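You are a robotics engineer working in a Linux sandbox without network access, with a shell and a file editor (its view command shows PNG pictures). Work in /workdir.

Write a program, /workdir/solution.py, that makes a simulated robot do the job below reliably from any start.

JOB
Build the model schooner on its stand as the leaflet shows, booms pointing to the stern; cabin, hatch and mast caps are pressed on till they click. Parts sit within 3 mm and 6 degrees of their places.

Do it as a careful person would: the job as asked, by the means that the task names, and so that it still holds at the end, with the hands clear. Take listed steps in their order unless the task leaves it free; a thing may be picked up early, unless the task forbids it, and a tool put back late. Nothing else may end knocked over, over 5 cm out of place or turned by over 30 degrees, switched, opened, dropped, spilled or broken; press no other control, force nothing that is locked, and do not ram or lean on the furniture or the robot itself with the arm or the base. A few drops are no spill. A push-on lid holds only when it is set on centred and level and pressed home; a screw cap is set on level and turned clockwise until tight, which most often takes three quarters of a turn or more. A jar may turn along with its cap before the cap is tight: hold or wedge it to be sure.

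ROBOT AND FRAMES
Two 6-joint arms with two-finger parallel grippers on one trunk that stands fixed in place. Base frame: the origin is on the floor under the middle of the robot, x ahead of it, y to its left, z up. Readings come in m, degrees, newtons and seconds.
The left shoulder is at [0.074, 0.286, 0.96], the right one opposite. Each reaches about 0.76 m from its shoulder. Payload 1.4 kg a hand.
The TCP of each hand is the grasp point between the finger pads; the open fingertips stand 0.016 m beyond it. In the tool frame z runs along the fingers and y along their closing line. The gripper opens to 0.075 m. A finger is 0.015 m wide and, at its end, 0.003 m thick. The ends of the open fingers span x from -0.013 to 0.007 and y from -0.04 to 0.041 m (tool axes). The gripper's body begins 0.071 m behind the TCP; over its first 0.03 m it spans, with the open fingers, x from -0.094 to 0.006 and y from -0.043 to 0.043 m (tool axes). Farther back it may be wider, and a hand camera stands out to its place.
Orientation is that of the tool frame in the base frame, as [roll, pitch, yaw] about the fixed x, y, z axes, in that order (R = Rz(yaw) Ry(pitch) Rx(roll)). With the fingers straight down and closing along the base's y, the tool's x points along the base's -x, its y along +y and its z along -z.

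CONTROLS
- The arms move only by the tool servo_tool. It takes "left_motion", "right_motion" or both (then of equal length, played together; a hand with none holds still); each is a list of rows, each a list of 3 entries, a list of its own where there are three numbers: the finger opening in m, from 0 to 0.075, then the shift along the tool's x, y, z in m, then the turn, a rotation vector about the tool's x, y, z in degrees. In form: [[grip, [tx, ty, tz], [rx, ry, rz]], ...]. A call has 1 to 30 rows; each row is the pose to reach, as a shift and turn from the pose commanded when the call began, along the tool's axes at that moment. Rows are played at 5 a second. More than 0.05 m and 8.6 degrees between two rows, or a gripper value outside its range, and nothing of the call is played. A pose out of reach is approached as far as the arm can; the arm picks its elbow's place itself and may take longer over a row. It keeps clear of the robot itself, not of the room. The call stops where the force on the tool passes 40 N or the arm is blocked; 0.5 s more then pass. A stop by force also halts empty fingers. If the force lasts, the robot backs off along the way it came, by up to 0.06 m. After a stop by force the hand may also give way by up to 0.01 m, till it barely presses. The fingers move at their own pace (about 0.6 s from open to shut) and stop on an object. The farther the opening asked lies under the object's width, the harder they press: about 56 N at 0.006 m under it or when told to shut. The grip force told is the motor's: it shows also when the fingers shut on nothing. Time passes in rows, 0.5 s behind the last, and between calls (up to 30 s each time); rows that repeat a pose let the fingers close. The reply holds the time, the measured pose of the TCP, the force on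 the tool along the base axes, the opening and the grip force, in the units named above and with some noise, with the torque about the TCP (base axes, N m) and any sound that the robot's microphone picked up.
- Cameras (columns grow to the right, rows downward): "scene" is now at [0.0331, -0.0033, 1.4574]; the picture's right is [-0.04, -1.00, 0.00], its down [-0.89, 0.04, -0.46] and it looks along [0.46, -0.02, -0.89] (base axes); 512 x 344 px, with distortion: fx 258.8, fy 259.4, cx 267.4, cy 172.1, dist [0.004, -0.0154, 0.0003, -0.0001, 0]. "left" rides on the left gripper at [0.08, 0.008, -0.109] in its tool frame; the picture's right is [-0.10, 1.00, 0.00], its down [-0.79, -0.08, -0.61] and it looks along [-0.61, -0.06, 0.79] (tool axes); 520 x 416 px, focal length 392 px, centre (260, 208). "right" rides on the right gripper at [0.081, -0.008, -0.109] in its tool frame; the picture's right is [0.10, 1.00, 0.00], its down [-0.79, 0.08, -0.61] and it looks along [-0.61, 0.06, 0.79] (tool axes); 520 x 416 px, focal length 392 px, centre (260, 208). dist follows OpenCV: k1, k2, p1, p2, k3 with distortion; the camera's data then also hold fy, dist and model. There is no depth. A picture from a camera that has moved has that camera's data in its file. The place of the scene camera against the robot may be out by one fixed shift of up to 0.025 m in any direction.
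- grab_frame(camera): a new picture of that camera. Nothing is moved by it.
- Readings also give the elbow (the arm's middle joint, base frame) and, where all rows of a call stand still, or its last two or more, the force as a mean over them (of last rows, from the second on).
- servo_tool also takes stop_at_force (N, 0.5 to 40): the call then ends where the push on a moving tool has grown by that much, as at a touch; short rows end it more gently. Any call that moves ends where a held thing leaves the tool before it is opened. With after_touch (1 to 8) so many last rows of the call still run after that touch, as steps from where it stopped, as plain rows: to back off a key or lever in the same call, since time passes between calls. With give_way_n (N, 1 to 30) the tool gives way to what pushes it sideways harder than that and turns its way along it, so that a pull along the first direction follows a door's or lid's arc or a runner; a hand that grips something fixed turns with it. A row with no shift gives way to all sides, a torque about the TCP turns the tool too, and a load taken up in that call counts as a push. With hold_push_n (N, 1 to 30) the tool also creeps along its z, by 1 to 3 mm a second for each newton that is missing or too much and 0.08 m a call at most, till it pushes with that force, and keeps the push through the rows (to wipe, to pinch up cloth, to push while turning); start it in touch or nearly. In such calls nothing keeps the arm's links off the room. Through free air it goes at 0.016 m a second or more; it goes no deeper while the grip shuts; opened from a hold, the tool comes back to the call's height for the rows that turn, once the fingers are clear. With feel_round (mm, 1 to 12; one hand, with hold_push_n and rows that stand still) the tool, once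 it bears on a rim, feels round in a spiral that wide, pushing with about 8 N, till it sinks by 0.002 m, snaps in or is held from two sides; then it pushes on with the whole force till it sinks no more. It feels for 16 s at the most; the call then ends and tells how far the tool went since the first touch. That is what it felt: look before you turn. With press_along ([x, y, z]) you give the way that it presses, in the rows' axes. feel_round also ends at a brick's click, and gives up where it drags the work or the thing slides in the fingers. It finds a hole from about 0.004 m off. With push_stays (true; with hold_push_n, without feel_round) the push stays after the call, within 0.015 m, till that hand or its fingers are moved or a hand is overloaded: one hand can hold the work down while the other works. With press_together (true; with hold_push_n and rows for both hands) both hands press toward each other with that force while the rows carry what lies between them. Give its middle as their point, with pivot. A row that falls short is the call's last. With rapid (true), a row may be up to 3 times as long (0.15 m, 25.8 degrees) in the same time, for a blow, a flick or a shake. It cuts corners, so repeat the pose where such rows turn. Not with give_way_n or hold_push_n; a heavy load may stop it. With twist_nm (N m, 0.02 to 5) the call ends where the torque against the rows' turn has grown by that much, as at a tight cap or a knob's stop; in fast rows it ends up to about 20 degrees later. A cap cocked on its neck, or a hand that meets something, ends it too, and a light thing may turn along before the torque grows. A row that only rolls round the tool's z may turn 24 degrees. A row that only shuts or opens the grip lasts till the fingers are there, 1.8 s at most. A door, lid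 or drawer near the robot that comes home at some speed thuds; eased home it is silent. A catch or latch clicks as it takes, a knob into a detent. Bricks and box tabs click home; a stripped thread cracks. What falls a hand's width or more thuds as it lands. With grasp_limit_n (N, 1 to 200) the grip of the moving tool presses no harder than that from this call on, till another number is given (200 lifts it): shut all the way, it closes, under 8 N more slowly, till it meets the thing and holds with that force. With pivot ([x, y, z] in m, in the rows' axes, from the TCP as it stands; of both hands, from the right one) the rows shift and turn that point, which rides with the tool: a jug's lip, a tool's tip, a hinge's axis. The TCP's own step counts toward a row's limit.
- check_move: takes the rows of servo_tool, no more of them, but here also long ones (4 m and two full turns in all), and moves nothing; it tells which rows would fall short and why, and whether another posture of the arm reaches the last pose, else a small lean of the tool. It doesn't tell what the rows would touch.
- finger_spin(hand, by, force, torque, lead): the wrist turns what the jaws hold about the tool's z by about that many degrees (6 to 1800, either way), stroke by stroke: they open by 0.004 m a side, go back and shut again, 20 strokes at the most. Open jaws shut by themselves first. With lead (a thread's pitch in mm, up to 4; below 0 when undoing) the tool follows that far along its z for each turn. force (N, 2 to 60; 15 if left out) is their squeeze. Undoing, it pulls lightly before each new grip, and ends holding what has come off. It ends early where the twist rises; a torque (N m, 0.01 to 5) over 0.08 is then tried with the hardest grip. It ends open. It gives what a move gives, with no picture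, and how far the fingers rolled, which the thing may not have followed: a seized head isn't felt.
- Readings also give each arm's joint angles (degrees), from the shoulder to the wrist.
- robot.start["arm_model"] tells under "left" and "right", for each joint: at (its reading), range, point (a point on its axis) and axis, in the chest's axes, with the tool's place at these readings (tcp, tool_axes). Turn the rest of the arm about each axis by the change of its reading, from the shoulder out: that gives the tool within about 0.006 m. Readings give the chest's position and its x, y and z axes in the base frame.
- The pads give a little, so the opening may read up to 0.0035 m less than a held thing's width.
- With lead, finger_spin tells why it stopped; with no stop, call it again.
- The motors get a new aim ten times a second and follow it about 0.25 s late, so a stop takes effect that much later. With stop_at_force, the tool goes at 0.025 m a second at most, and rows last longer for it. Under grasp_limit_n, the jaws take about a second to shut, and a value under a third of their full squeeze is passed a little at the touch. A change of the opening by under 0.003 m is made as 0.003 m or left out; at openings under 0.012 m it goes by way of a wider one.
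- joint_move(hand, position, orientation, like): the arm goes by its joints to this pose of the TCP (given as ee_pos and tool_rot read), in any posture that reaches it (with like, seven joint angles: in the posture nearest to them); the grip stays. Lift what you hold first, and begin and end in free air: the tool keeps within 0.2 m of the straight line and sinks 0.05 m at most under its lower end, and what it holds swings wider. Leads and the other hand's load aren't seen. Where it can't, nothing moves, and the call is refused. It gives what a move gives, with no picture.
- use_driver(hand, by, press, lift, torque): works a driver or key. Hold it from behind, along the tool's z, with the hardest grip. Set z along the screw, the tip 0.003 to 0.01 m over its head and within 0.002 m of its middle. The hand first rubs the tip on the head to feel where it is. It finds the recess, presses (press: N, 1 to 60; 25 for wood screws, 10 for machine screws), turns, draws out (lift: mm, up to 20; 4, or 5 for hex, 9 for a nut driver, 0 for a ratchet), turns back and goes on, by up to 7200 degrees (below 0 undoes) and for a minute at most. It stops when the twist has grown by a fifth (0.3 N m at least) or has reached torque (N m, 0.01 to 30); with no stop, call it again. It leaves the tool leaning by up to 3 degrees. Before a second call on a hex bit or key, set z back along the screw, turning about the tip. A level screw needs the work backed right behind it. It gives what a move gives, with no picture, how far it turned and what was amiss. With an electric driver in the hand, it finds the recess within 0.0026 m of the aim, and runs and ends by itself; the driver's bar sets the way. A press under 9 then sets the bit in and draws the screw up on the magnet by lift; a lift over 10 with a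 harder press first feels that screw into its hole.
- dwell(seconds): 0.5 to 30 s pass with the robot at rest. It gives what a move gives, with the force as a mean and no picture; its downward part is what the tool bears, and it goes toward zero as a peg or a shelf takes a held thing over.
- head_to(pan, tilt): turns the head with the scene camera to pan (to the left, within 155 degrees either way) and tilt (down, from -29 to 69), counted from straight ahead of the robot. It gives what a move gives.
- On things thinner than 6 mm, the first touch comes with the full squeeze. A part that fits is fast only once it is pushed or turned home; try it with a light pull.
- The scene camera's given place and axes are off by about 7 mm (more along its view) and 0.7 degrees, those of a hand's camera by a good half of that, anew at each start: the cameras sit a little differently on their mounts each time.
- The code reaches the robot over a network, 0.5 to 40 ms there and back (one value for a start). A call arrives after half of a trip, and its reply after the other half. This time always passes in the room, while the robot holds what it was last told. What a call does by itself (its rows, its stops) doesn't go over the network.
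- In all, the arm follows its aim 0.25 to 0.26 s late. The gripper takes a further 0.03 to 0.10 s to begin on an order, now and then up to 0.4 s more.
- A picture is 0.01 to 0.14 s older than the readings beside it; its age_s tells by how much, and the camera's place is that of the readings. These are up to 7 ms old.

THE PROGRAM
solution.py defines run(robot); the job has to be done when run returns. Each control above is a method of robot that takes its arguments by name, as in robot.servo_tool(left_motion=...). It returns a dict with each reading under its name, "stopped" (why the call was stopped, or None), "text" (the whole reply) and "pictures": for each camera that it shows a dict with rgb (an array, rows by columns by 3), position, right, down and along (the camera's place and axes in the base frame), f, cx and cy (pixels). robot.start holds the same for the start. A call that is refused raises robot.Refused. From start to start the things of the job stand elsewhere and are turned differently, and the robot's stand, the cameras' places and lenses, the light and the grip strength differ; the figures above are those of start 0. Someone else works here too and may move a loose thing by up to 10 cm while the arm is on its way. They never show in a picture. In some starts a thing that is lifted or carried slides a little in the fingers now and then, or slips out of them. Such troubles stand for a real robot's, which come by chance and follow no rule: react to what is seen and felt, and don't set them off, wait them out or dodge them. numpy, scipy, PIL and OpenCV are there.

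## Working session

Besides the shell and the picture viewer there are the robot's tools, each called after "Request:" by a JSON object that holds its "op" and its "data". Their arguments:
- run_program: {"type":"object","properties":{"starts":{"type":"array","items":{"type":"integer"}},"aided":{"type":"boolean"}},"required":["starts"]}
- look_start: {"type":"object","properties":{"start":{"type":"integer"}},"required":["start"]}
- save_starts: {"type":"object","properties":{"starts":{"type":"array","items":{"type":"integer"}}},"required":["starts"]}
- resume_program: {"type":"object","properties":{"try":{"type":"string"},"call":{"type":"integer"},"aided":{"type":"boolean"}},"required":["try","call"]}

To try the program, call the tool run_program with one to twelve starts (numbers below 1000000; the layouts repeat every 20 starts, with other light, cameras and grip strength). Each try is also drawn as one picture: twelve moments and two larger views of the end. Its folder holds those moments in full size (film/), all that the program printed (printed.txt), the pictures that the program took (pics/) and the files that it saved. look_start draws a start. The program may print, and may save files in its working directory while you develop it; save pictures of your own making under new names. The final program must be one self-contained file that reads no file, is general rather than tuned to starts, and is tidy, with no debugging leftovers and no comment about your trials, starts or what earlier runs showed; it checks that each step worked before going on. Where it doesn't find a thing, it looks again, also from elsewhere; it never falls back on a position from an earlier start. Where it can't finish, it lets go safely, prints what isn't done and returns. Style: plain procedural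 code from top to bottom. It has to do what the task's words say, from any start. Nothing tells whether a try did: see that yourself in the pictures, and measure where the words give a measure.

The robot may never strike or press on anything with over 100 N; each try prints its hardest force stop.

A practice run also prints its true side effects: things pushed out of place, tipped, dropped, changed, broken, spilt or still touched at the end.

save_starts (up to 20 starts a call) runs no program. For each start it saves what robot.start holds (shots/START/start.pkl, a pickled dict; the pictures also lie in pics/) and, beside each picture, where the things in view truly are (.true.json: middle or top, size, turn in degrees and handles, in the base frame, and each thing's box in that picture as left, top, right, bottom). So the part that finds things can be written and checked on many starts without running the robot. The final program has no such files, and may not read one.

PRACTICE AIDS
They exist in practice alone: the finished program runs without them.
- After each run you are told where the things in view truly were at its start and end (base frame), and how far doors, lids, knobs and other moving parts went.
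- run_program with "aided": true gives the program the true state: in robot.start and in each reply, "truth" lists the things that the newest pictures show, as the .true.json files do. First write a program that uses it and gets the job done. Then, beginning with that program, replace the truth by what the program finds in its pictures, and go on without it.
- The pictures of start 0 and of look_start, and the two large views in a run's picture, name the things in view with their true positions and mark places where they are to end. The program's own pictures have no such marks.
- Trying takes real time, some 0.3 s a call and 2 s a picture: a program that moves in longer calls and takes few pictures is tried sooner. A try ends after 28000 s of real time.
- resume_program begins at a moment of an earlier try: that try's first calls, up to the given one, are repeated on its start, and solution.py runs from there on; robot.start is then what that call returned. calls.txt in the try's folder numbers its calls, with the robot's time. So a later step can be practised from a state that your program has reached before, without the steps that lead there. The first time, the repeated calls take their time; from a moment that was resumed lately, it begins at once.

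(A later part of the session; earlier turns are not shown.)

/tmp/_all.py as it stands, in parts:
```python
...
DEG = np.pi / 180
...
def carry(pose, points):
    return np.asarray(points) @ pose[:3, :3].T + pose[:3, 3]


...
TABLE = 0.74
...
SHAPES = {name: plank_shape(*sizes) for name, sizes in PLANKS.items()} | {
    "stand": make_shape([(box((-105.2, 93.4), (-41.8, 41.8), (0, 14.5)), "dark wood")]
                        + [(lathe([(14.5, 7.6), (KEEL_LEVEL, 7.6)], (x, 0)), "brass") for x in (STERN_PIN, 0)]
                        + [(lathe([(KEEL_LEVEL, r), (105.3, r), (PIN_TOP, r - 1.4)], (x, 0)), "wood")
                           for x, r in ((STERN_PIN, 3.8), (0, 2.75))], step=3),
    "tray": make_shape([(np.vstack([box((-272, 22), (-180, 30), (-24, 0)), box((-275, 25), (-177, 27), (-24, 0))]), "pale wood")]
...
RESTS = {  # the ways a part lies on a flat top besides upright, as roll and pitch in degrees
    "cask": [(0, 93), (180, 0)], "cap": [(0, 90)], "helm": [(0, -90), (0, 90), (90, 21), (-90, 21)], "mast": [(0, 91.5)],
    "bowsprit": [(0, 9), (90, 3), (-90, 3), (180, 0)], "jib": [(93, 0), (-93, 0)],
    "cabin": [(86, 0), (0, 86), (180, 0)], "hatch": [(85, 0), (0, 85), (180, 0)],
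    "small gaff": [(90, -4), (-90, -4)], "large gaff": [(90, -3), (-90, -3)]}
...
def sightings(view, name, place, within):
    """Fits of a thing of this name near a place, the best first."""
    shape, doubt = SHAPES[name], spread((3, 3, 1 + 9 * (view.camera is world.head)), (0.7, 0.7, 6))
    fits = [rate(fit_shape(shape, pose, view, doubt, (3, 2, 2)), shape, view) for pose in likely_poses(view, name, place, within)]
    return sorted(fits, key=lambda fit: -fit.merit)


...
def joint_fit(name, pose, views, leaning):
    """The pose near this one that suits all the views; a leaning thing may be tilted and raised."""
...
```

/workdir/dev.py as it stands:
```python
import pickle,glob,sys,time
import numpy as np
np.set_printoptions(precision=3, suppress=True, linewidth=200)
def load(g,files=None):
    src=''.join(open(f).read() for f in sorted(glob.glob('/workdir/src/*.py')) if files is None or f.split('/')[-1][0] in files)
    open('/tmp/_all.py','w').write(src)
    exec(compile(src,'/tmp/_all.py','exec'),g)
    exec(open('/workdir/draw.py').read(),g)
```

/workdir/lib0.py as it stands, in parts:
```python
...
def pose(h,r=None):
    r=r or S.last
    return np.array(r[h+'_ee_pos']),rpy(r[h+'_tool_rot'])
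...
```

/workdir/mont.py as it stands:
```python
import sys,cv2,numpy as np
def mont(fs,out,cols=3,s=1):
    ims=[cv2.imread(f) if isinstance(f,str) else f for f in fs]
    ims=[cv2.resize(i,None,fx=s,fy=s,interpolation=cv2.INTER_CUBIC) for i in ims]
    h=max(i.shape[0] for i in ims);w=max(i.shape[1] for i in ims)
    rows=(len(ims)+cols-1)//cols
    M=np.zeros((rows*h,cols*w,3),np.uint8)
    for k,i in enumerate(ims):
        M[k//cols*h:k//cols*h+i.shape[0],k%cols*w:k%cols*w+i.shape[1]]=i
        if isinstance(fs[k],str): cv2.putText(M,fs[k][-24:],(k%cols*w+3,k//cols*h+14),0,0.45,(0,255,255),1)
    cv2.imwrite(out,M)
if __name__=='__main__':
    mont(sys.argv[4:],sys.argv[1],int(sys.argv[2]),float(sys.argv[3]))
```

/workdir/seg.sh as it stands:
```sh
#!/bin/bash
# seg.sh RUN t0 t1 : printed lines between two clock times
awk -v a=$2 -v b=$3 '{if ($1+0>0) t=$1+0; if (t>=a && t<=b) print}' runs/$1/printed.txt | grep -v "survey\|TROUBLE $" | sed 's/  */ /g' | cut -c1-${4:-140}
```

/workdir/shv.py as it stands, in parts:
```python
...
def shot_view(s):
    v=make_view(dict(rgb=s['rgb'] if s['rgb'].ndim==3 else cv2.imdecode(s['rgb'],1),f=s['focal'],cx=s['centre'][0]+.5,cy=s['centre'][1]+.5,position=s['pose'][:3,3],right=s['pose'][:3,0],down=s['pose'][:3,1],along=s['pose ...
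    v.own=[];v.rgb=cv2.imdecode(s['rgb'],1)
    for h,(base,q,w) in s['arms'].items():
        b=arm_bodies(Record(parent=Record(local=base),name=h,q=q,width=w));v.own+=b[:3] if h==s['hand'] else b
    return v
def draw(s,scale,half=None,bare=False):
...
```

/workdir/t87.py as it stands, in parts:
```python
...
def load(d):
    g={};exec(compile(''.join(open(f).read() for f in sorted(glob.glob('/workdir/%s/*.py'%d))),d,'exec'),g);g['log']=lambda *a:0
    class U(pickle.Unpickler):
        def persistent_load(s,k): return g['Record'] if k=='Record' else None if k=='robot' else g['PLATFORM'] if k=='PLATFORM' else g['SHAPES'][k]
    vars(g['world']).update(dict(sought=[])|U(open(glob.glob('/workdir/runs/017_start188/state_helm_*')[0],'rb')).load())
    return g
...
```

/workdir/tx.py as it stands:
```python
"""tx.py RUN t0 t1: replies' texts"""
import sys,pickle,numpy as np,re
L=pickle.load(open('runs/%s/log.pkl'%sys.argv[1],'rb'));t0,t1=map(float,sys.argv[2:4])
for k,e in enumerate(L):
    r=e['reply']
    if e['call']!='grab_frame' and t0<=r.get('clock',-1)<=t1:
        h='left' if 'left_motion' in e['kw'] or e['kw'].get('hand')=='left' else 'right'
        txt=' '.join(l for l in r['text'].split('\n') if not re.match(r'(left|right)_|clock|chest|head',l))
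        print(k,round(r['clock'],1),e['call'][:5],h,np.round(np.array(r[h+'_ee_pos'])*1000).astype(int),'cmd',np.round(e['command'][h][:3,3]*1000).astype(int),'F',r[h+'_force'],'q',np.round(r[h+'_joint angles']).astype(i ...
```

```bash
cd /workdir && export OMP_NUM_THREADS=1 OPENBLAS_NUM_THREADS=1; python tx.py 025_start281 2355 2372 | cut -c1-260; ./seg.sh 025_start281 2361 2380; python tx.py 025_start291 272 286 | cut -c1-300;  ./seg.sh 025_start291 270 290; ./seg.sh 025_start295 1515 1590
```

```text
1239 2355.3 servo right [489 -10 934] cmd [488 -10 929] F [-2.5, -1.2, -0.5] q [ 25  42   0  64  53  47 -67] w 0.0127 right joints allow a turn about the tool's z of: [190.0, -50.0]
1240 2356.2 servo right [489 -10 934] cmd [488 -10 929] F [-3.8, -1.9, -0.3] q [ 25  42   0  64  54  47 -67] w 0.0132 right joints allow a turn about the tool's z of: [190.0, -50.0]
1241 2357.4 servo right [489 -10 934] cmd [488 -10 929] F [-0.4, -1.1, 0.4] q [ 25  42   0  64  53  47 -67] w 0.0382 right joints allow a turn about the tool's z of: [190.0, -50.0]
1242 2359.6 servo right [494 -37 960] cmd [488 -10 929] F [-0.2, 0.3, -1.8] q [ 22  41   0  59  62  46 -71] w 0.0382 right joints allow a turn about the tool's z of: [190.0, -40.0]
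1244 2364.7 servo right [ 440   18 1043] cmd [494 -38 969] F [-2.1, -1.9, -1.7] q [39 45  0 28 80 91 16] w 0.075 right joints allow a turn about the tool's z of: [100.0, -140.0]
1245 2365.9 servo right [ 439   18 1036] cmd [ 438   18 1038] F [-3.3, -2.5, -2.4] q [39 45  0 29 80 91 16] w 0.075 right joints allow a turn about the tool's z of: [100.0, -140.0]
1246 2366.9 joint right [ 438   17 1040] cmd [ 436   17 1034] F [-4.6, -3.7, -3.0] q [39 45  0 29 80 91 16] w 0.075 
1247 2368.7 servo right [ 450  -20 1016] cmd [ 438   17 1041] F [3.7, 1.1, 1.6] q [24 33  0 61 59 57  3] w 0.075 right joints allow a turn about the tool's z of: [120.0, -120.0]
2369 slipped small gaff None 0.78 0.88 [ 0. -0. 0. 0.1 0.1 1.1]
2369 #416 check large 0.63/0.94/214 s5 mast 0.75/1.02/42 s2 n9
2376 #417 check large 0.48/0.79/201 s2 mast 0.87/1.11/22 s3 n11 bad deck
2376 seat large gaff [-0.1 0. 0.1 -0.2 0.2 -1.2]
2376 FITTED large gaff
2380 #418 ship deck 0.77/1.04/111 s1 n17
83 275.0 servo left [446  81 829] cmd [ 398  307 1239] F [-1.9, 2.1, -0.1] q [ 38  49   0  72  60 126  65] w 0.075 left joints allow a turn about the tool's z of: [190.0, -50.0]
85 281.3 servo left [465 155 827] cmd [446  80 827] F [2.2, 0.0, -0.7] q [ 12  31   0 104  27  57 -65] w 0.075 left joints allow a turn about the tool's z of: [50.0, -190.0]
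 281 inspect cask [470.3 109.7 748.9] #36 #37 cask 0.70/0.92/27 cask 0.29/0.41/-1
Trouble: the right arm didn't get where it was sent
1518 slipped cask None 0.74 0.84 [ 0. 0. -1.4 -0. 0.2 7.8]
1518 #265 check cask 0.64/0.84/30 s1 deck 0.79/1.10/103 s1 n17
1518 #266 check cask 0.53/0.79/41 s16 deck 0.70/0.98/127 s1 n13 bad keel
1518 seat cask [ 0.3 -0.2 -0.1 1.3 1.1 5.5]
1518 FITTED starboard cask
1518 mast right legs 1 value 3.2 width 7.5 tilt 34 to [484.7 94.8 837.8]
1528 #267 hover mast 0.39/0.53/144 s17 n3 bad tray
1530 #268 hover mast 0.49/0.57/129 s15 n4 bad tray
1534 grip miss [ 9.4 4.5 -13.4]
1534 width 31.1 of 7.5 moved [-9.4 -4.5 13.4]
Trouble: the fingers missed the mast
1546 slipped mast None 0.71 0.78 [0.1 0.2 1.6 0.6 0.8 5.4]
1546 #269 confirm mast 0.50/0.78/148 s1 n17 bad mast keel
1546 mast right legs 1 value 3.3 width 7.5 tilt 50 to [484.7 94.8 837.8]
1551 #270 hover mast 0.51/0.72/147 s1 n4 bad mast tray
1554 #271 hover mast 0.52/0.70/147 s0 n3 bad mast tray
1557 grip miss [12.8 2.9 -7. ]
1557 width 31.8 of 7.5 moved [-12.8 -2.9 7. ]
Trouble: the fingers missed the mast
1569 #272 confirm mast 0.53/0.84/147 s4 n6 bad mast
1571 slipped mast None 0.12 0.72 [ 0. -0.2 -0.4 6.1 1.8 -4.5]
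1571 #273 confirm mast 0.47/0.72/141 s22 n5
1571 mast right legs 1 value 3.3 width 7.5 tilt 37 to [484.7 94.8 837.8]
1575 #274 hover mast 0.56/0.76/141 s0 n4 bad tray
1577 #275 hover mast 0.50/0.68/147 s1 n3 bad tray
1580 grip miss [ 3.7 1.2 -3.3]
1582 grip miss [ 3.9 0.9 -2.6]
1584 grip miss [ 3.8 1.1 -2.1]
1586 width 7.0 of 7.5 moved [-0.3 -0.1 3.1]
1588 #276 lifted mast 0.56/0.64/110 s1 n2
```

```bash
cd /workdir && export OMP_NUM_THREADS=1 OPENBLAS_NUM_THREADS=1; cat > t124.py <<'E'
from shv import *
S={s['n']:s for s in pickle.load(open('runs/025_start287/shots.pkl','rb'))}
vars(world).update(things=[],head=None,sought=[])
RESTS['helm'].append((180,-17));RESTS['helm'].append((180,17))
for ns in ((204,205),(224,225),(240,241),(262,263),(264,265),(280,281),(298,299),(448,449),(857,858)):
    V=[]
    for n in ns:
        v=shot_view(S[n]);v.blockers=v.own;v.camera=1;V.append(v)
    p=[t for t in S[ns[0]]['things'] if t[2]][0][1];m=carry(p,SHAPES['helm'].centre)
    F=[joint_fit('helm',f.pose,V,l) for v in V for f in sightings(v,'helm',m,0.015)[:5] for l in (False,True)]
    F.sort(key=lambda f:-f.merit)
    print(ns,*['%.2f/%.2f/%.0f up %s z %.1f |'%(f.support,f.score,f.merit,np.round(np.arcsin(f.pose[2,:3])/DEG),(carry(f.pose,SHAPES['helm'].corners)[:,2].min()-TABLE)*1000) for f in F[:2]])
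    S[ns[0]]['things']=S[ns[1]]['things']=[('helm',F[0].pose,True)]
mont([draw(S[n],4,40) for n in (204,205,224,225,240,241,262,263,280,281,448,449)],'v/a.png',6)
E
python t124.py
```

```text
(204, 205) 0.33/0.53/7 up [-17.   0. -73.] z -0.1 | 0.30/0.51/7 up [-17.  -1. -73.] z -0.9 |
(224, 225) 0.35/0.55/9 up [-17.  -1. -73.] z -1.1 | 0.32/0.50/7 up [-17.   0. -73.] z -1.0 |
(240, 241) 0.36/0.62/9 up [-24.  -2. -66.] z -1.3 | 0.26/0.47/4 up [-18.  -1. -72.] z 0.4 |
(262, 263) 0.21/0.31/7 up [-18.  -1. -72.] z 0.2 | 0.20/0.29/6 up [ 17.   1. -73.] z -0.2 |
(264, 265) 0.39/0.61/9 up [-24.  -2. -66.] z -2.0 | 0.31/0.53/7 up [-18.  -2. -71.] z -0.2 |
(280, 281) 0.40/0.63/11 up [-26.   1. -64.] z -1.1 | 0.35/0.56/9 up [-17.  -0. -73.] z 0.2 |
(298, 299) 0.29/0.52/4 up [-15.  -0. -75.] z -0.8 | 0.24/0.43/2 up [-20.  -1. -70.] z 0.8 |
(448, 449) 0.30/0.50/3 up [-23.  -0. -67.] z 1.5 | 0.25/0.45/3 up [-19.  -0. -71.] z 0.4 |
(857, 858) 0.32/0.58/8 up [-20.   2. -70.] z 1.0 | 0.34/0.59/7 up [-24.   2. -66.] z -1.3 |
```

View /workdir/v/a.png

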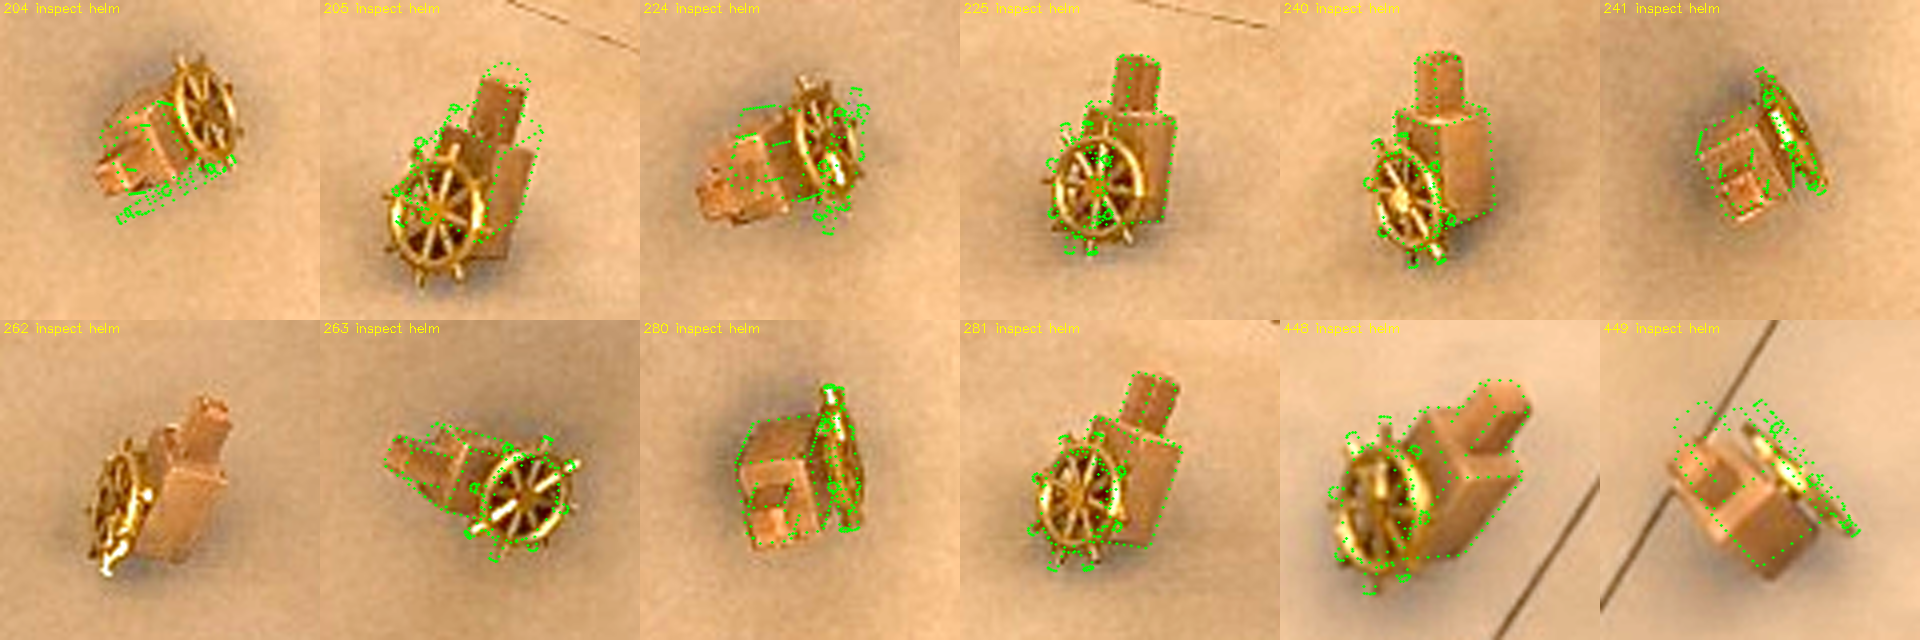

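```bash
cd /workdir && ls && wc -l src/* && ls v/ways | head -80 && ls v/watch | head -50 && tail -3 /tmp/h*.txt
```

```text
__pycache__
again.py
build.sh
bun2.py
bun3.py
bun4.py
bundle.py
cal1.py
cal2.py
cal3.py
cl.py
dev.py
devlog.py
diag.py
draw.py
dry.sh
dry_solution.py
ds.sh
e1.py
e2.py
e3.py
e_tmp.py
ed.py
ends.py
ev2.py
exp.py
exp2.py
exp3.py
exp4.py
exp5.py
exp6.py
exp7.py
exp8.py
extra_models.py
fake.py
fake0.py
fake1.py
fin.py
fitg.py
harvest.py
jl.py
kin.py
kin_test.py
lg.py
lib0.py
lint.py
model.py
mont.py
moves.py
oracle.py
pd.py
pics
pk.py
rect.py
rep.py
replay.py
rot.py
rp.py
runs
seg.sh
sh.py
short.py
shots
show.py
shv.py
sl.py
solution.py
src
src_v1
src_v10
src_v2
src_v3
src_v4
src_v5
src_v6
src_v7
src_v8
src_v9
st.py
start0
summ.py
t1.py
t10.py
t100.py
t101.py
t102.py
t103.py
t104.py
t105.py
t106.py
t11.py
t12.py
t120.py
t121.py
t122.py
t123.py
t124.py
t13.py
t14.py
t15.py
t16.py
t17.py
t18.py
t19.py
t2.py
t20.py
t21.py
t22.py
t23.py
t24.py
t25.py
t26.py
t27.py
t28.py
t29.py
t3.py
t30.py
t31.py
t32.py
t33.py
t34.py
t35.py
t36.py
t37.py
t4.py
t40.py
t41.py
t42.py
t43.py
t44.py
t45.py
t46.py
t5.py
t50.py
t51.py
t52.py
t6.py
t60.py
t61.py
t62.py
t7.py
t70.py
t71.py
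t72.py
t73.py
t74.py
t75.py
t76.py
t77.py
t78.py
t79.py
t8.py
t80.py
t81.py
t82.py
t83.py
t84.py
t85.py
t86.py
t87.py
t88.py
t89.py
t9.py
t90.py
t91.py
t92.py
t93.py
t94.py
t95.py
t96.py
t97.py
top.py
tr.py
tx.py
upto.py
v
wmap.py
   229 src/a_geom.py
   123 src/b_parts.py
    88 src/c_arm.py
   210 src/d_vision.py
   368 src/e_world.py
   352 src/f_motion.py
   288 src/g_find.py
   493 src/h_plan.py
   486 src/i_work.py
   476 src/j_main.py
  3113 total
287_0000_1.pkl
287_0005_2.pkl
287_0010_3.pkl
287_0037_4.pkl
287_0040_5.pkl
287_0044_6.pkl
287_0050_7.pkl
287_0056_8.pkl
287_0065_9.pkl
287_0069_10.pkl
287_0074_11.pkl
287_0078_12.pkl
287_0084_13.pkl
287_0086_14.pkl
287_0089_15.pkl
287_0092_16.pkl
287_0098_17.pkl
287_0102_18.pkl
287_0106_19.pkl
287_0108_20.pkl
287_0115_21.pkl
287_0118_22.pkl
287_0121_23.pkl
287_0146_24.pkl
287_0152_25.pkl
287_0161_26.pkl
287_0169_27.pkl
287_0177_28.pkl
287_0182_29.pkl
287_0199_30.pkl
287_0203_31.pkl
287_0211_32.pkl
296_0000_1.pkl
296_0005_2.pkl
296_0010_3.pkl
296_0037_4.pkl
296_0040_5.pkl
296_0043_6.pkl
296_0047_7.pkl
296_0052_8.pkl
296_0059_9.pkl
296_0064_10.pkl
296_0069_11.pkl
296_0074_12.pkl
296_0077_13.pkl
296_0085_14.pkl
296_0088_15.pkl
296_0092_16.pkl
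296_0100_17.pkl
296_0105_18.pkl
296_0107_19.pkl
296_0113_20.pkl
296_0115_21.pkl
296_0123_22.pkl
296_0127_23.pkl
296_0143_24.pkl
296_0149_25.pkl
296_0159_26.pkl
296_0164_27.pkl
296_0171_28.pkl
296_0176_29.pkl
296_0194_30.pkl
296_0204_31.pkl
296_0216_32.pkl
296_0222_33.pkl
296_0228_34.pkltail: option used in invalid context -- 3
```

```bash
cd /workdir && cat src/f_motion.py
```

```text
# ---------------------------------------------------------------- moving

RUN_UP = np.array([0.35, 0.6, 0.6, 0.8, 0.9, 0.8]) * DEG
ESCAPES = [(0.04, 0), (0.08, 0), (0.12, 0), (0.16, 0), (0.2, 0), (0, 0.03), (0.04, 0.04), (0, 0.08), (0.1, 0.08)]  # up and back


def leeway(arm, q):
    """How far each joint is from its limit; the wrist also has to stay ahead of the shoulder."""
    reading, upper, lower = q - arm.errors[0], q[..., 1:2], q[..., 1:2] + q[..., 2:3]
    out = UPPER_ARM * np.sin(upper) + FOREARM[0] * np.cos(lower) + FOREARM[2] * np.sin(lower)
    return np.where(out > 0.08, np.minimum(reading - LOWEST, HIGHEST - reading), -1)


def is_cramped(arm, q, margin):
    """Whether the hand comes that near to its own upper arm or to the column under it."""
    if q[2] + q[3] < 70 * DEG:
        return False
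    bodies, column = arm_bodies(arm, q, OPEN), (COLUMN, arm.parent.local @ frame(axes=turn(Z * q[0])))
    return gap(bodies[:3] + bodies[-1:], boxed([([bodies[4], column], 0)]), margin, floor=0) < margin


def reach(arm, tool):
    """The joint angles for this pose of the tool, or None."""
    q = joints_for(arm.parent.local, tool)
    return q if leeway(arm, q).min() > 0 and not is_cramped(arm, q, 0.016) else None


def joints_or_trouble(arm, tool):
    q = reach(arm, tool)
    if q is None:
        raise Trouble("out of the %s arm's reach" % arm.name)
    return q


def tool_at(arm, q):
    return link_poses(arm.parent.local, q)[6]


def load_of(arm):
    return next((thing for thing in world.things if thing.parent is arm), None)


def other_arm(arm):
    return world.arms[OTHER[arm.name]]


def obstacles_for(arm, without=(), other_at=None):
    """All that this arm has to keep clear of, with the other arm where it is or in the given posture."""
    things = [thing for thing in world.things if not any(rides_on(thing, other) for other in (arm, *without))]
    return boxed([(placed(things), 0), (world.fixtures.values(), 0.004), (arm_bodies(other_arm(arm), other_at), 0.025)])


def boxed(groups):
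    """Obstacles from groups of bodies, each group with a distance to keep on top."""
    bodies = [body for group, _ in groups for body in group]
    clouds = [carry(pose, shape.cloud) for shape, pose in bodies]
    return Record(bodies=bodies, clouds=clouds, pads=np.array([pad for group, pad in groups for _ in group]),
                  low=np.array([cloud.min(0) for cloud in clouds]), high=np.array([cloud.max(0) for cloud in clouds]))


def gap(bodies, obstacles, enough=0.05, floor=TABLE, hopeless=-3 * MM):
    """The least distance of these bodies from the table and the obstacles, up to what is enough."""
    least = enough
    for shape, pose in bodies:
        corners = carry(pose, shape.corners)
        low, high = corners.min(0), corners.max(0)
        least = min(least, low[2] - floor)
        apart = np.maximum(obstacles.low - high, low - obstacles.high).max(1) - obstacles.pads
        for k in np.flatnonzero(apart < least):
            if least < hopeless:
                return least
            (other, other_pose), cloud, pad = obstacles.bodies[k], obstacles.clouds[k], obstacles.pads[k]
            near = cloud[(np.maximum(low - cloud, cloud - high) < max(least, 0) + pad).all(1)]
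            if len(near):
                least = min(least, clearance(shape, (near - pose[:3, 3]) @ pose[:3, :3]).min() - pad)
            least = min(least, clearance(other, carry(inverse(other_pose) @ pose, shape.cloud)).min() - pad)
    return least


def moving_bodies(arm, q, opening=None):
    """The bodies of the arm and of its load at these joint angles."""
    bodies = arm_bodies(arm, q, opening)
    return bodies + [(thing.shape, bodies[2][1] @ thing.local) for thing in world.things if thing.parent is arm]


def span(one, two):
    return lengths((one - two) * LEVERS)


def within_limits(arm, q):
    return np.clip(q, LOWEST + arm.errors[0] + DEG, HIGHEST + arm.errors[0] - DEG)


def tightened(corners, is_free):
    """The way with its needless corners left out and the others drawn in."""
    rest, corners = corners[1:], corners[:1]
    while rest:
        skip = next((n for n in range(len(rest) - 1, 0, -1) if is_free(corners[-1], rest[n])), 0)
        corners, rest = corners + [rest[skip]], rest[skip + 1:]
    for share, k in itertools.product((0.6, 0.35, 0.2), range(1, len(corners) - 1)):
        before, corner, after = corners[k - 1:k + 2]
        chord = before + (after - before) * span(before, corner) / (span(before, corner) + span(corner, after))
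        nearer = corner + share * (chord - corner)
        if is_free(before, nearer) and is_free(nearer, after):
            corners[k] = nearer
    return corners


def find_way(arm, goal):
    """Corner postures of a free way to the goal, or None: two trees of postures grow from its ends till they meet."""
    obstacles, start, opening = obstacles_for(arm), arm.q, max(arm.opening, arm.width)
    limits = np.minimum(np.minimum(leeway(arm, start), leeway(arm, goal)), 0) - 1e-9
    ends = [(gap(moving_bodies(arm, end, opening), obstacles, hopeless=-1) - 2 * MM, end) for end in (start, goal)]

    def advance(a, b, margin):
        done, last = 0.0, a
        while done < span(a, b):
            q = a + (b - a) * done / span(a, b)
            needed = min(margin, *(room + 8 * margin * span(q, end) for room, end in ends))
            spare = gap(moving_bodies(arm, q, opening), obstacles, needed + 0.04, hopeless=needed) - needed
            if spare < 0 or (leeway(arm, q) < limits).any() or (span(q, start) > 0.03 and is_cramped(arm, q, 0.012)):
                return last
            done, last = done + 0.6 * spare + 0.005, q
        return b

    def grow(tree, toward, margin):
        branch = tree[span(np.array([branch[-1] for branch in tree]), toward).argmin()]
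        tip = advance(branch[-1], toward, margin)
        if tip is toward or span(tip, branch[-1]) > 0.01:
            tree.append(branch + [tip if tip is toward else 0.8 * tip + 0.2 * branch[-1]])
        return tip is toward

    for margin, rounds in ((0.022, 80), (0.013, 200), (0.005, 500)):
        trees = [[start]], [[goal]]
        for k in range(rounds):
            near, far = trees[k % 2], trees[1 - k % 2]
            if k < 19:
                tool, (up, back) = tool_at(arm, near[0][0]), ESCAPES[(k - 1) // 2]
                aim = joints_for(arm.parent.local, shifted(tool, Z * up - tool[:3, 2] * back))
            else:
                tip = near[world.random.integers(len(near))][-1]
                aim = tip + world.random.uniform() * (PARKED - tip) * (0, 1, 1, 0.5, 0.5, 0) * (k % 3 > 0)
                aim = aim + world.random.normal(size=6) * world.random.uniform(0.02, 0.16) / np.sqrt(LEVERS)
            count = len(near)
            if k:
                grow(near, within_limits(arm, aim), margin)
            if (len(near) > count or not k) and grow(far, near[-1][-1], margin):
                if margin < 0.01: log("  hard way", margin, k)  #D
                return tightened(trees[0][-1] + trees[1][-1][-2::-1], lambda a, b: advance(a, b, margin) is b)
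    log("no way", [round(room * 1000) for room, _ in ends], start / DEG, goal / DEG)  #D
    return None


def note_sound(arm, heard):
    """A snap tells that the part at the hand has clicked home, a pop that it has come off again."""
    parts = [thing for thing in world.things if thing.name in CLICKING and thing.socket]
    for sound in re.findall("click|snap|pop", str(heard)) if parts else ():
        min(parts, key=lambda part: norm(middle_of(part) - pose_of(arm)[:3, 3])).clicked = sound != "pop"


def send(arm, aims, squeeze=FULL_SQUEEZE):
    """Plays these poses, given as the robot reads them, as rows."""
    for first in range(0, len(aims), 30):
        rows = [inverse(arm.command) @ aim for aim in aims[first:first + 30]]
        rows = [[arm.opening, row[:3, 3].tolist(), (turn_of(row[:3, :3]) / DEG).tolist()] for row in rows]
        limit = {} if squeeze == arm.squeeze else {"grasp_limit_n": squeeze}
        reply = note_reply(world.robot.servo_tool(**{arm.name + "_motion": rows}, **limit))
        arm.command, arm.squeeze = aims[first:first + 30][-1], squeeze
        note_sound(arm, reply.get("heard"))
        if reply.get("heard"): log("  heard", reply["heard"])  #D
        if reply["stopped"]:
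            for each in world.arms.values():
                each.command, each.synced = read_tool(reply, each.name), False
            for load in filter(None, map(load_of, world.arms.values())) if "left the tool" in reply["stopped"] else ():
                load.pinched = np.inf
            raise Trouble("the %s arm was stopped: %s" % (arm.name, reply["stopped"]))
        if "out of reach" in reply["text"]:
            log("  short row", arm.q / DEG)  #D
            arm.synced = False
            if aims[first + 30:]:
                raise Trouble("the %s arm couldn't follow its way" % arm.name)


def aim_for(arm, q, push):
    """What to ask of the joints so that they rest at q: ahead of it by their friction, by the load and by a push of the tool."""
    effects, torques = joint_effects(q)
    load, point = load_of(arm), Z * 0.016
    if load:
        point, push = carry(load.local, load.shape.centre), push + Z * sum(solid.weight for solid in load.shape.solids)
    extra = effects.T @ np.concatenate([push, np.cross(tool_at(arm, q)[:3, :3] @ point, push)])
    lead = np.where(arm.forward, 1, -1) * (FRICTION[0] + FRICTION[1] * abs(torques)) + arm.trim
    lead += extra * (1 / STIFFNESS + np.maximum(arm.errors[1], 0) * (norm(push) > 4))
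    return np.clip(q - (arm.errors * error_terms(arm, q)).sum(0) + lead, LOWEST, HIGHEST)


def play(arm, path, pushes=(0, 0, 0)):
    """Follows a path of true joint angles, with a push for all of it or for each posture."""
    aims, last, asked = [], arm.q, joints_for(SHOULDERS[arm.name], arm.command)
    for q, push in zip(path, np.broadcast_to(pushes, (len(path), 3))):
        back = np.where(arm.forward, last - q, q - last) * LEVERS
        arm.forward, last = arm.forward ^ (back > 0.45 * MM), np.where((back < 0) | (back > 0.45 * MM), q, last)
        aim = aim_for(arm, q, push)
        step = joint_effects(aim)[0] @ (aim - asked)
        count = math.ceil(max(norm(step[:3]) / 0.042, norm(step[3:]) / (7.2 * DEG), 1))
        aims += [link_poses(SHOULDERS[arm.name], each)[6] for each in np.linspace(asked, aim, count + 1)[1:]]
        asked = aim
    send(arm, aims)


def note_trim(arm, q):
    """Learns from where a slow move through free air has ended how the aim has to be trimmed."""
    arm.trim = np.clip(arm.trim + (q - arm.q) / (1.4 + 0.6 * arm.trims), -3 * DEG, 3 * DEG)
    arm.trims = min(arm.trims + 1, 3)


def sync(arm):
    """Makes the robot's commanded pose known again, by a move of the joints to where the arm is."""
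    aim = link_poses(SHOULDERS[arm.name], aim_for(arm, arm.q, np.zeros(3)))[6]
    angles = Rotation.from_matrix(aim[:3, :3]).as_euler("xyz", degrees=True)
    try:
        note_reply(world.robot.joint_move(hand=arm.name, position=aim[:3, 3].tolist(), orientation=angles.tolist()))
        arm.command, arm.synced = aim, True
    except world.robot.Refused:
        log("  sync refused")  #D
        arm.synced = False


def travel(arm, goal, alone=False):
    """Goes to a posture by a free way; unless it has to manage alone, the other arm is parked if it is in the way."""
    other = other_arm(arm)
    alone, bodies = alone or load_of(other) or is_parked(other), boxed([(arm_bodies(other), 0.025)])
    rooms = (gap(moving_bodies(arm, q), bodies, floor=0) for q in np.linspace(goal, arm.q, 5)[:-1])
    if not alone and goal is not PARKED and min(rooms) < 0.02:
        park(other)
    arm.trim, arm.trims = np.zeros(6), 0
    if not arm.synced:
        sync(arm)
    corners, path = find_way(arm, goal), []
    if not corners and not alone and not is_parked(other):
        travel(other, PARKED, True)
        corners = find_way(arm, goal)
    if not corners:
        raise Trouble("no free way for the %s arm" % arm.name)
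    for a, b in zip(corners, corners[1:]):
        tools = [tool_at(arm, q) for q in np.linspace(a, b, 6)]
        steps = [step_between(one, two) for one, two in zip(tools, tools[1:])]
        count = math.ceil(5 * max(max(norm(step[:3]) / 0.035, norm(step[3:]) / (6 * DEG)) for step in steps) + 1e-6)
        path += [*np.linspace(a, b, count + 1)[1:], b]
    play(arm, path)
    if span(arm.q, goal) > 0.012:
        play(arm, [goal] * 3)
    if span(arm.q, goal) > 0.03:
        arm.synced = False
        raise Trouble("the %s arm didn't get where it was sent" % arm.name)


def is_parked(arm):
    return abs(arm.q - PARKED).max() < 5 * DEG


def park(arm):
    if not is_parked(arm):
        travel(arm, PARKED)


def glide(arm, goal, pace=0.01, push=(0, 0, 0)):
    """Moves the tool straight to the goal, by that far a row. Returns the joint angles that it should end with."""
    start = pose_of(arm)
    step = step_between(start, goal)
    count = math.ceil(max(norm(step[:3]) / pace, norm(step[3:]) / (4 * DEG), 1))
    path = [joints_for(arm.parent.local, nudged(start, step * min(1, k / count))) for k in range(1, count + 2)]
    play(arm, path, push)
    return path[-1]


def run_in(arm, goal, back):
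    """Comes to the goal from a little way back, so that each joint always runs in from the same side."""
    q = joints_or_trouble(arm, goal)
    run = joints_for(arm.parent.local, shifted(goal, back)) - q
    run = np.maximum(abs(run), RUN_UP) * np.where(run > -0.02 * DEG, 1, -1)
    run *= min(1, *((leeway(arm, q) + 3 * DEG) / abs(run)), 5 * DEG / abs(run).max())
    play(arm, [q + run * share for share in (0.7, 1, 1, 0.6, 0.3, 0.15, 0.06, 0, 0)])
    note_trim(arm, q)


def set_opening(arm, opening, squeeze=FULL_SQUEEZE):
    arm.opening = opening
    send(arm, [arm.command] * 2, squeeze)


def ease_grip(arm):
    """Takes the squeeze off a part by steps, so that it doesn't spring from the fingers when they open."""
    for squeeze in (4 * LIGHT_SQUEEZE, LIGHT_SQUEEZE):
        set_opening(arm, arm.opening, squeeze)


# ---------------------------------------------------------------- choosing where to look from

def view_postures(arm, target, distance, count, tilt):
    """Postures in which the camera looks past the fingertips at the target, from about that distance."""
    mount = arm.camera.local
    for _ in range(count):
        yaw, pitch, roll, far, up, side = world.random.uniform(-1, 1, 6)
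        axes = turn(Z * yaw * np.pi) @ turn(Y * (pitch + 0.3) * -tilt * DEG) @ turn(X * roll * tilt * 0.7 * DEG) @ DOWN
        sight = mount[:3, :3] @ unit((0.12 * side, -0.2 + 0.1 * up, 1))
        q = reach(arm, frame(target - axes @ (mount[:3, 3] + sight * distance * (1 + 0.12 * far)), axes))
        if q is not None and leeway(arm, q).min() > 3 * DEG:
            yield q


def view_from(arm, q, without=()):
    """What the arm's camera would have before it in this posture."""
    blockers = placed(thing for thing in world.things if not rides_on(thing, arm) and thing not in without)
    own = moving_bodies(arm, q, OPEN)
    return Record(pose=own[2][1] @ arm.camera.local, focal=392, centre=np.array([260, 208]), size=np.array([520, 416]),
                  blockers=blockers + own[:3] + own[8:] + arm_bodies(other_arm(arm)))


def first_free(arm, postures, avoid=()):
    """The first of these postures that leaves the open hand plenty of room, or None."""
    obstacles = [obstacles_for(arm, other_at=None if load_of(other_arm(arm)) else PARKED), boxed([([PLATFORM, *avoid], 0.02)])]
    return next((q for q in postures if all(gap(moving_bodies(arm, q, OPEN), each) > 0.018 for each in obstacles)), None)


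def best_view(arm, things, target, distance, earlier=(), avoid=()):
    """A free posture from which the things show well near the target, from another side than the earlier places, or None."""
    scored = []
    for q in itertools.islice(view_postures(arm, target, distance, 2000, 65), 100):
        amounts = []
        for thing in things:
            view, pose = view_from(arm, q, [thing]), pose_of(thing)
            edges = visible_edges(thing.shape, pose, view)
            amounts.append(edges.weights @ np.exp(-lengths(carry(pose, thing.shape.points[edges.index]) - target) / 0.06))
        sight = view.pose[:3, 3] - target
        fresh = min([1] + [0.1 + norm(np.cross(unit(sight), unit(place - target))) for place in earlier])
        fresh *= 1 + (len(things) > 1 and in_sight(view_from(arm, q), target[None])[0])
        scored.append((np.prod(amounts) ** (1 / len(things)) * fresh / norm(sight) / (1 + 0.3 * span(q, arm.q)), len(scored), q))
    return first_free(arm, [q for score, _, q in sorted(scored, reverse=True) if score > 0], avoid)


def go_to_see(things, target, distance, earlier=(), avoid=(), arms=None):
    """Brings the camera of an empty hand to where it shows these things. Returns that arm, or None."""
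    arms = arms or sorted(world.arms.values(), key=lambda arm: norm(arm.parent.local[:3, 3] - target))
    for factor, arm in itertools.product((1, 1.35, 1.8), arms):
        posture = None if load_of(arm) else best_view(arm, things, target, distance * factor, earlier, avoid)
        if posture is not None:
            arm.opening = OPEN
            travel(arm, posture)
            return arm
    return None
```

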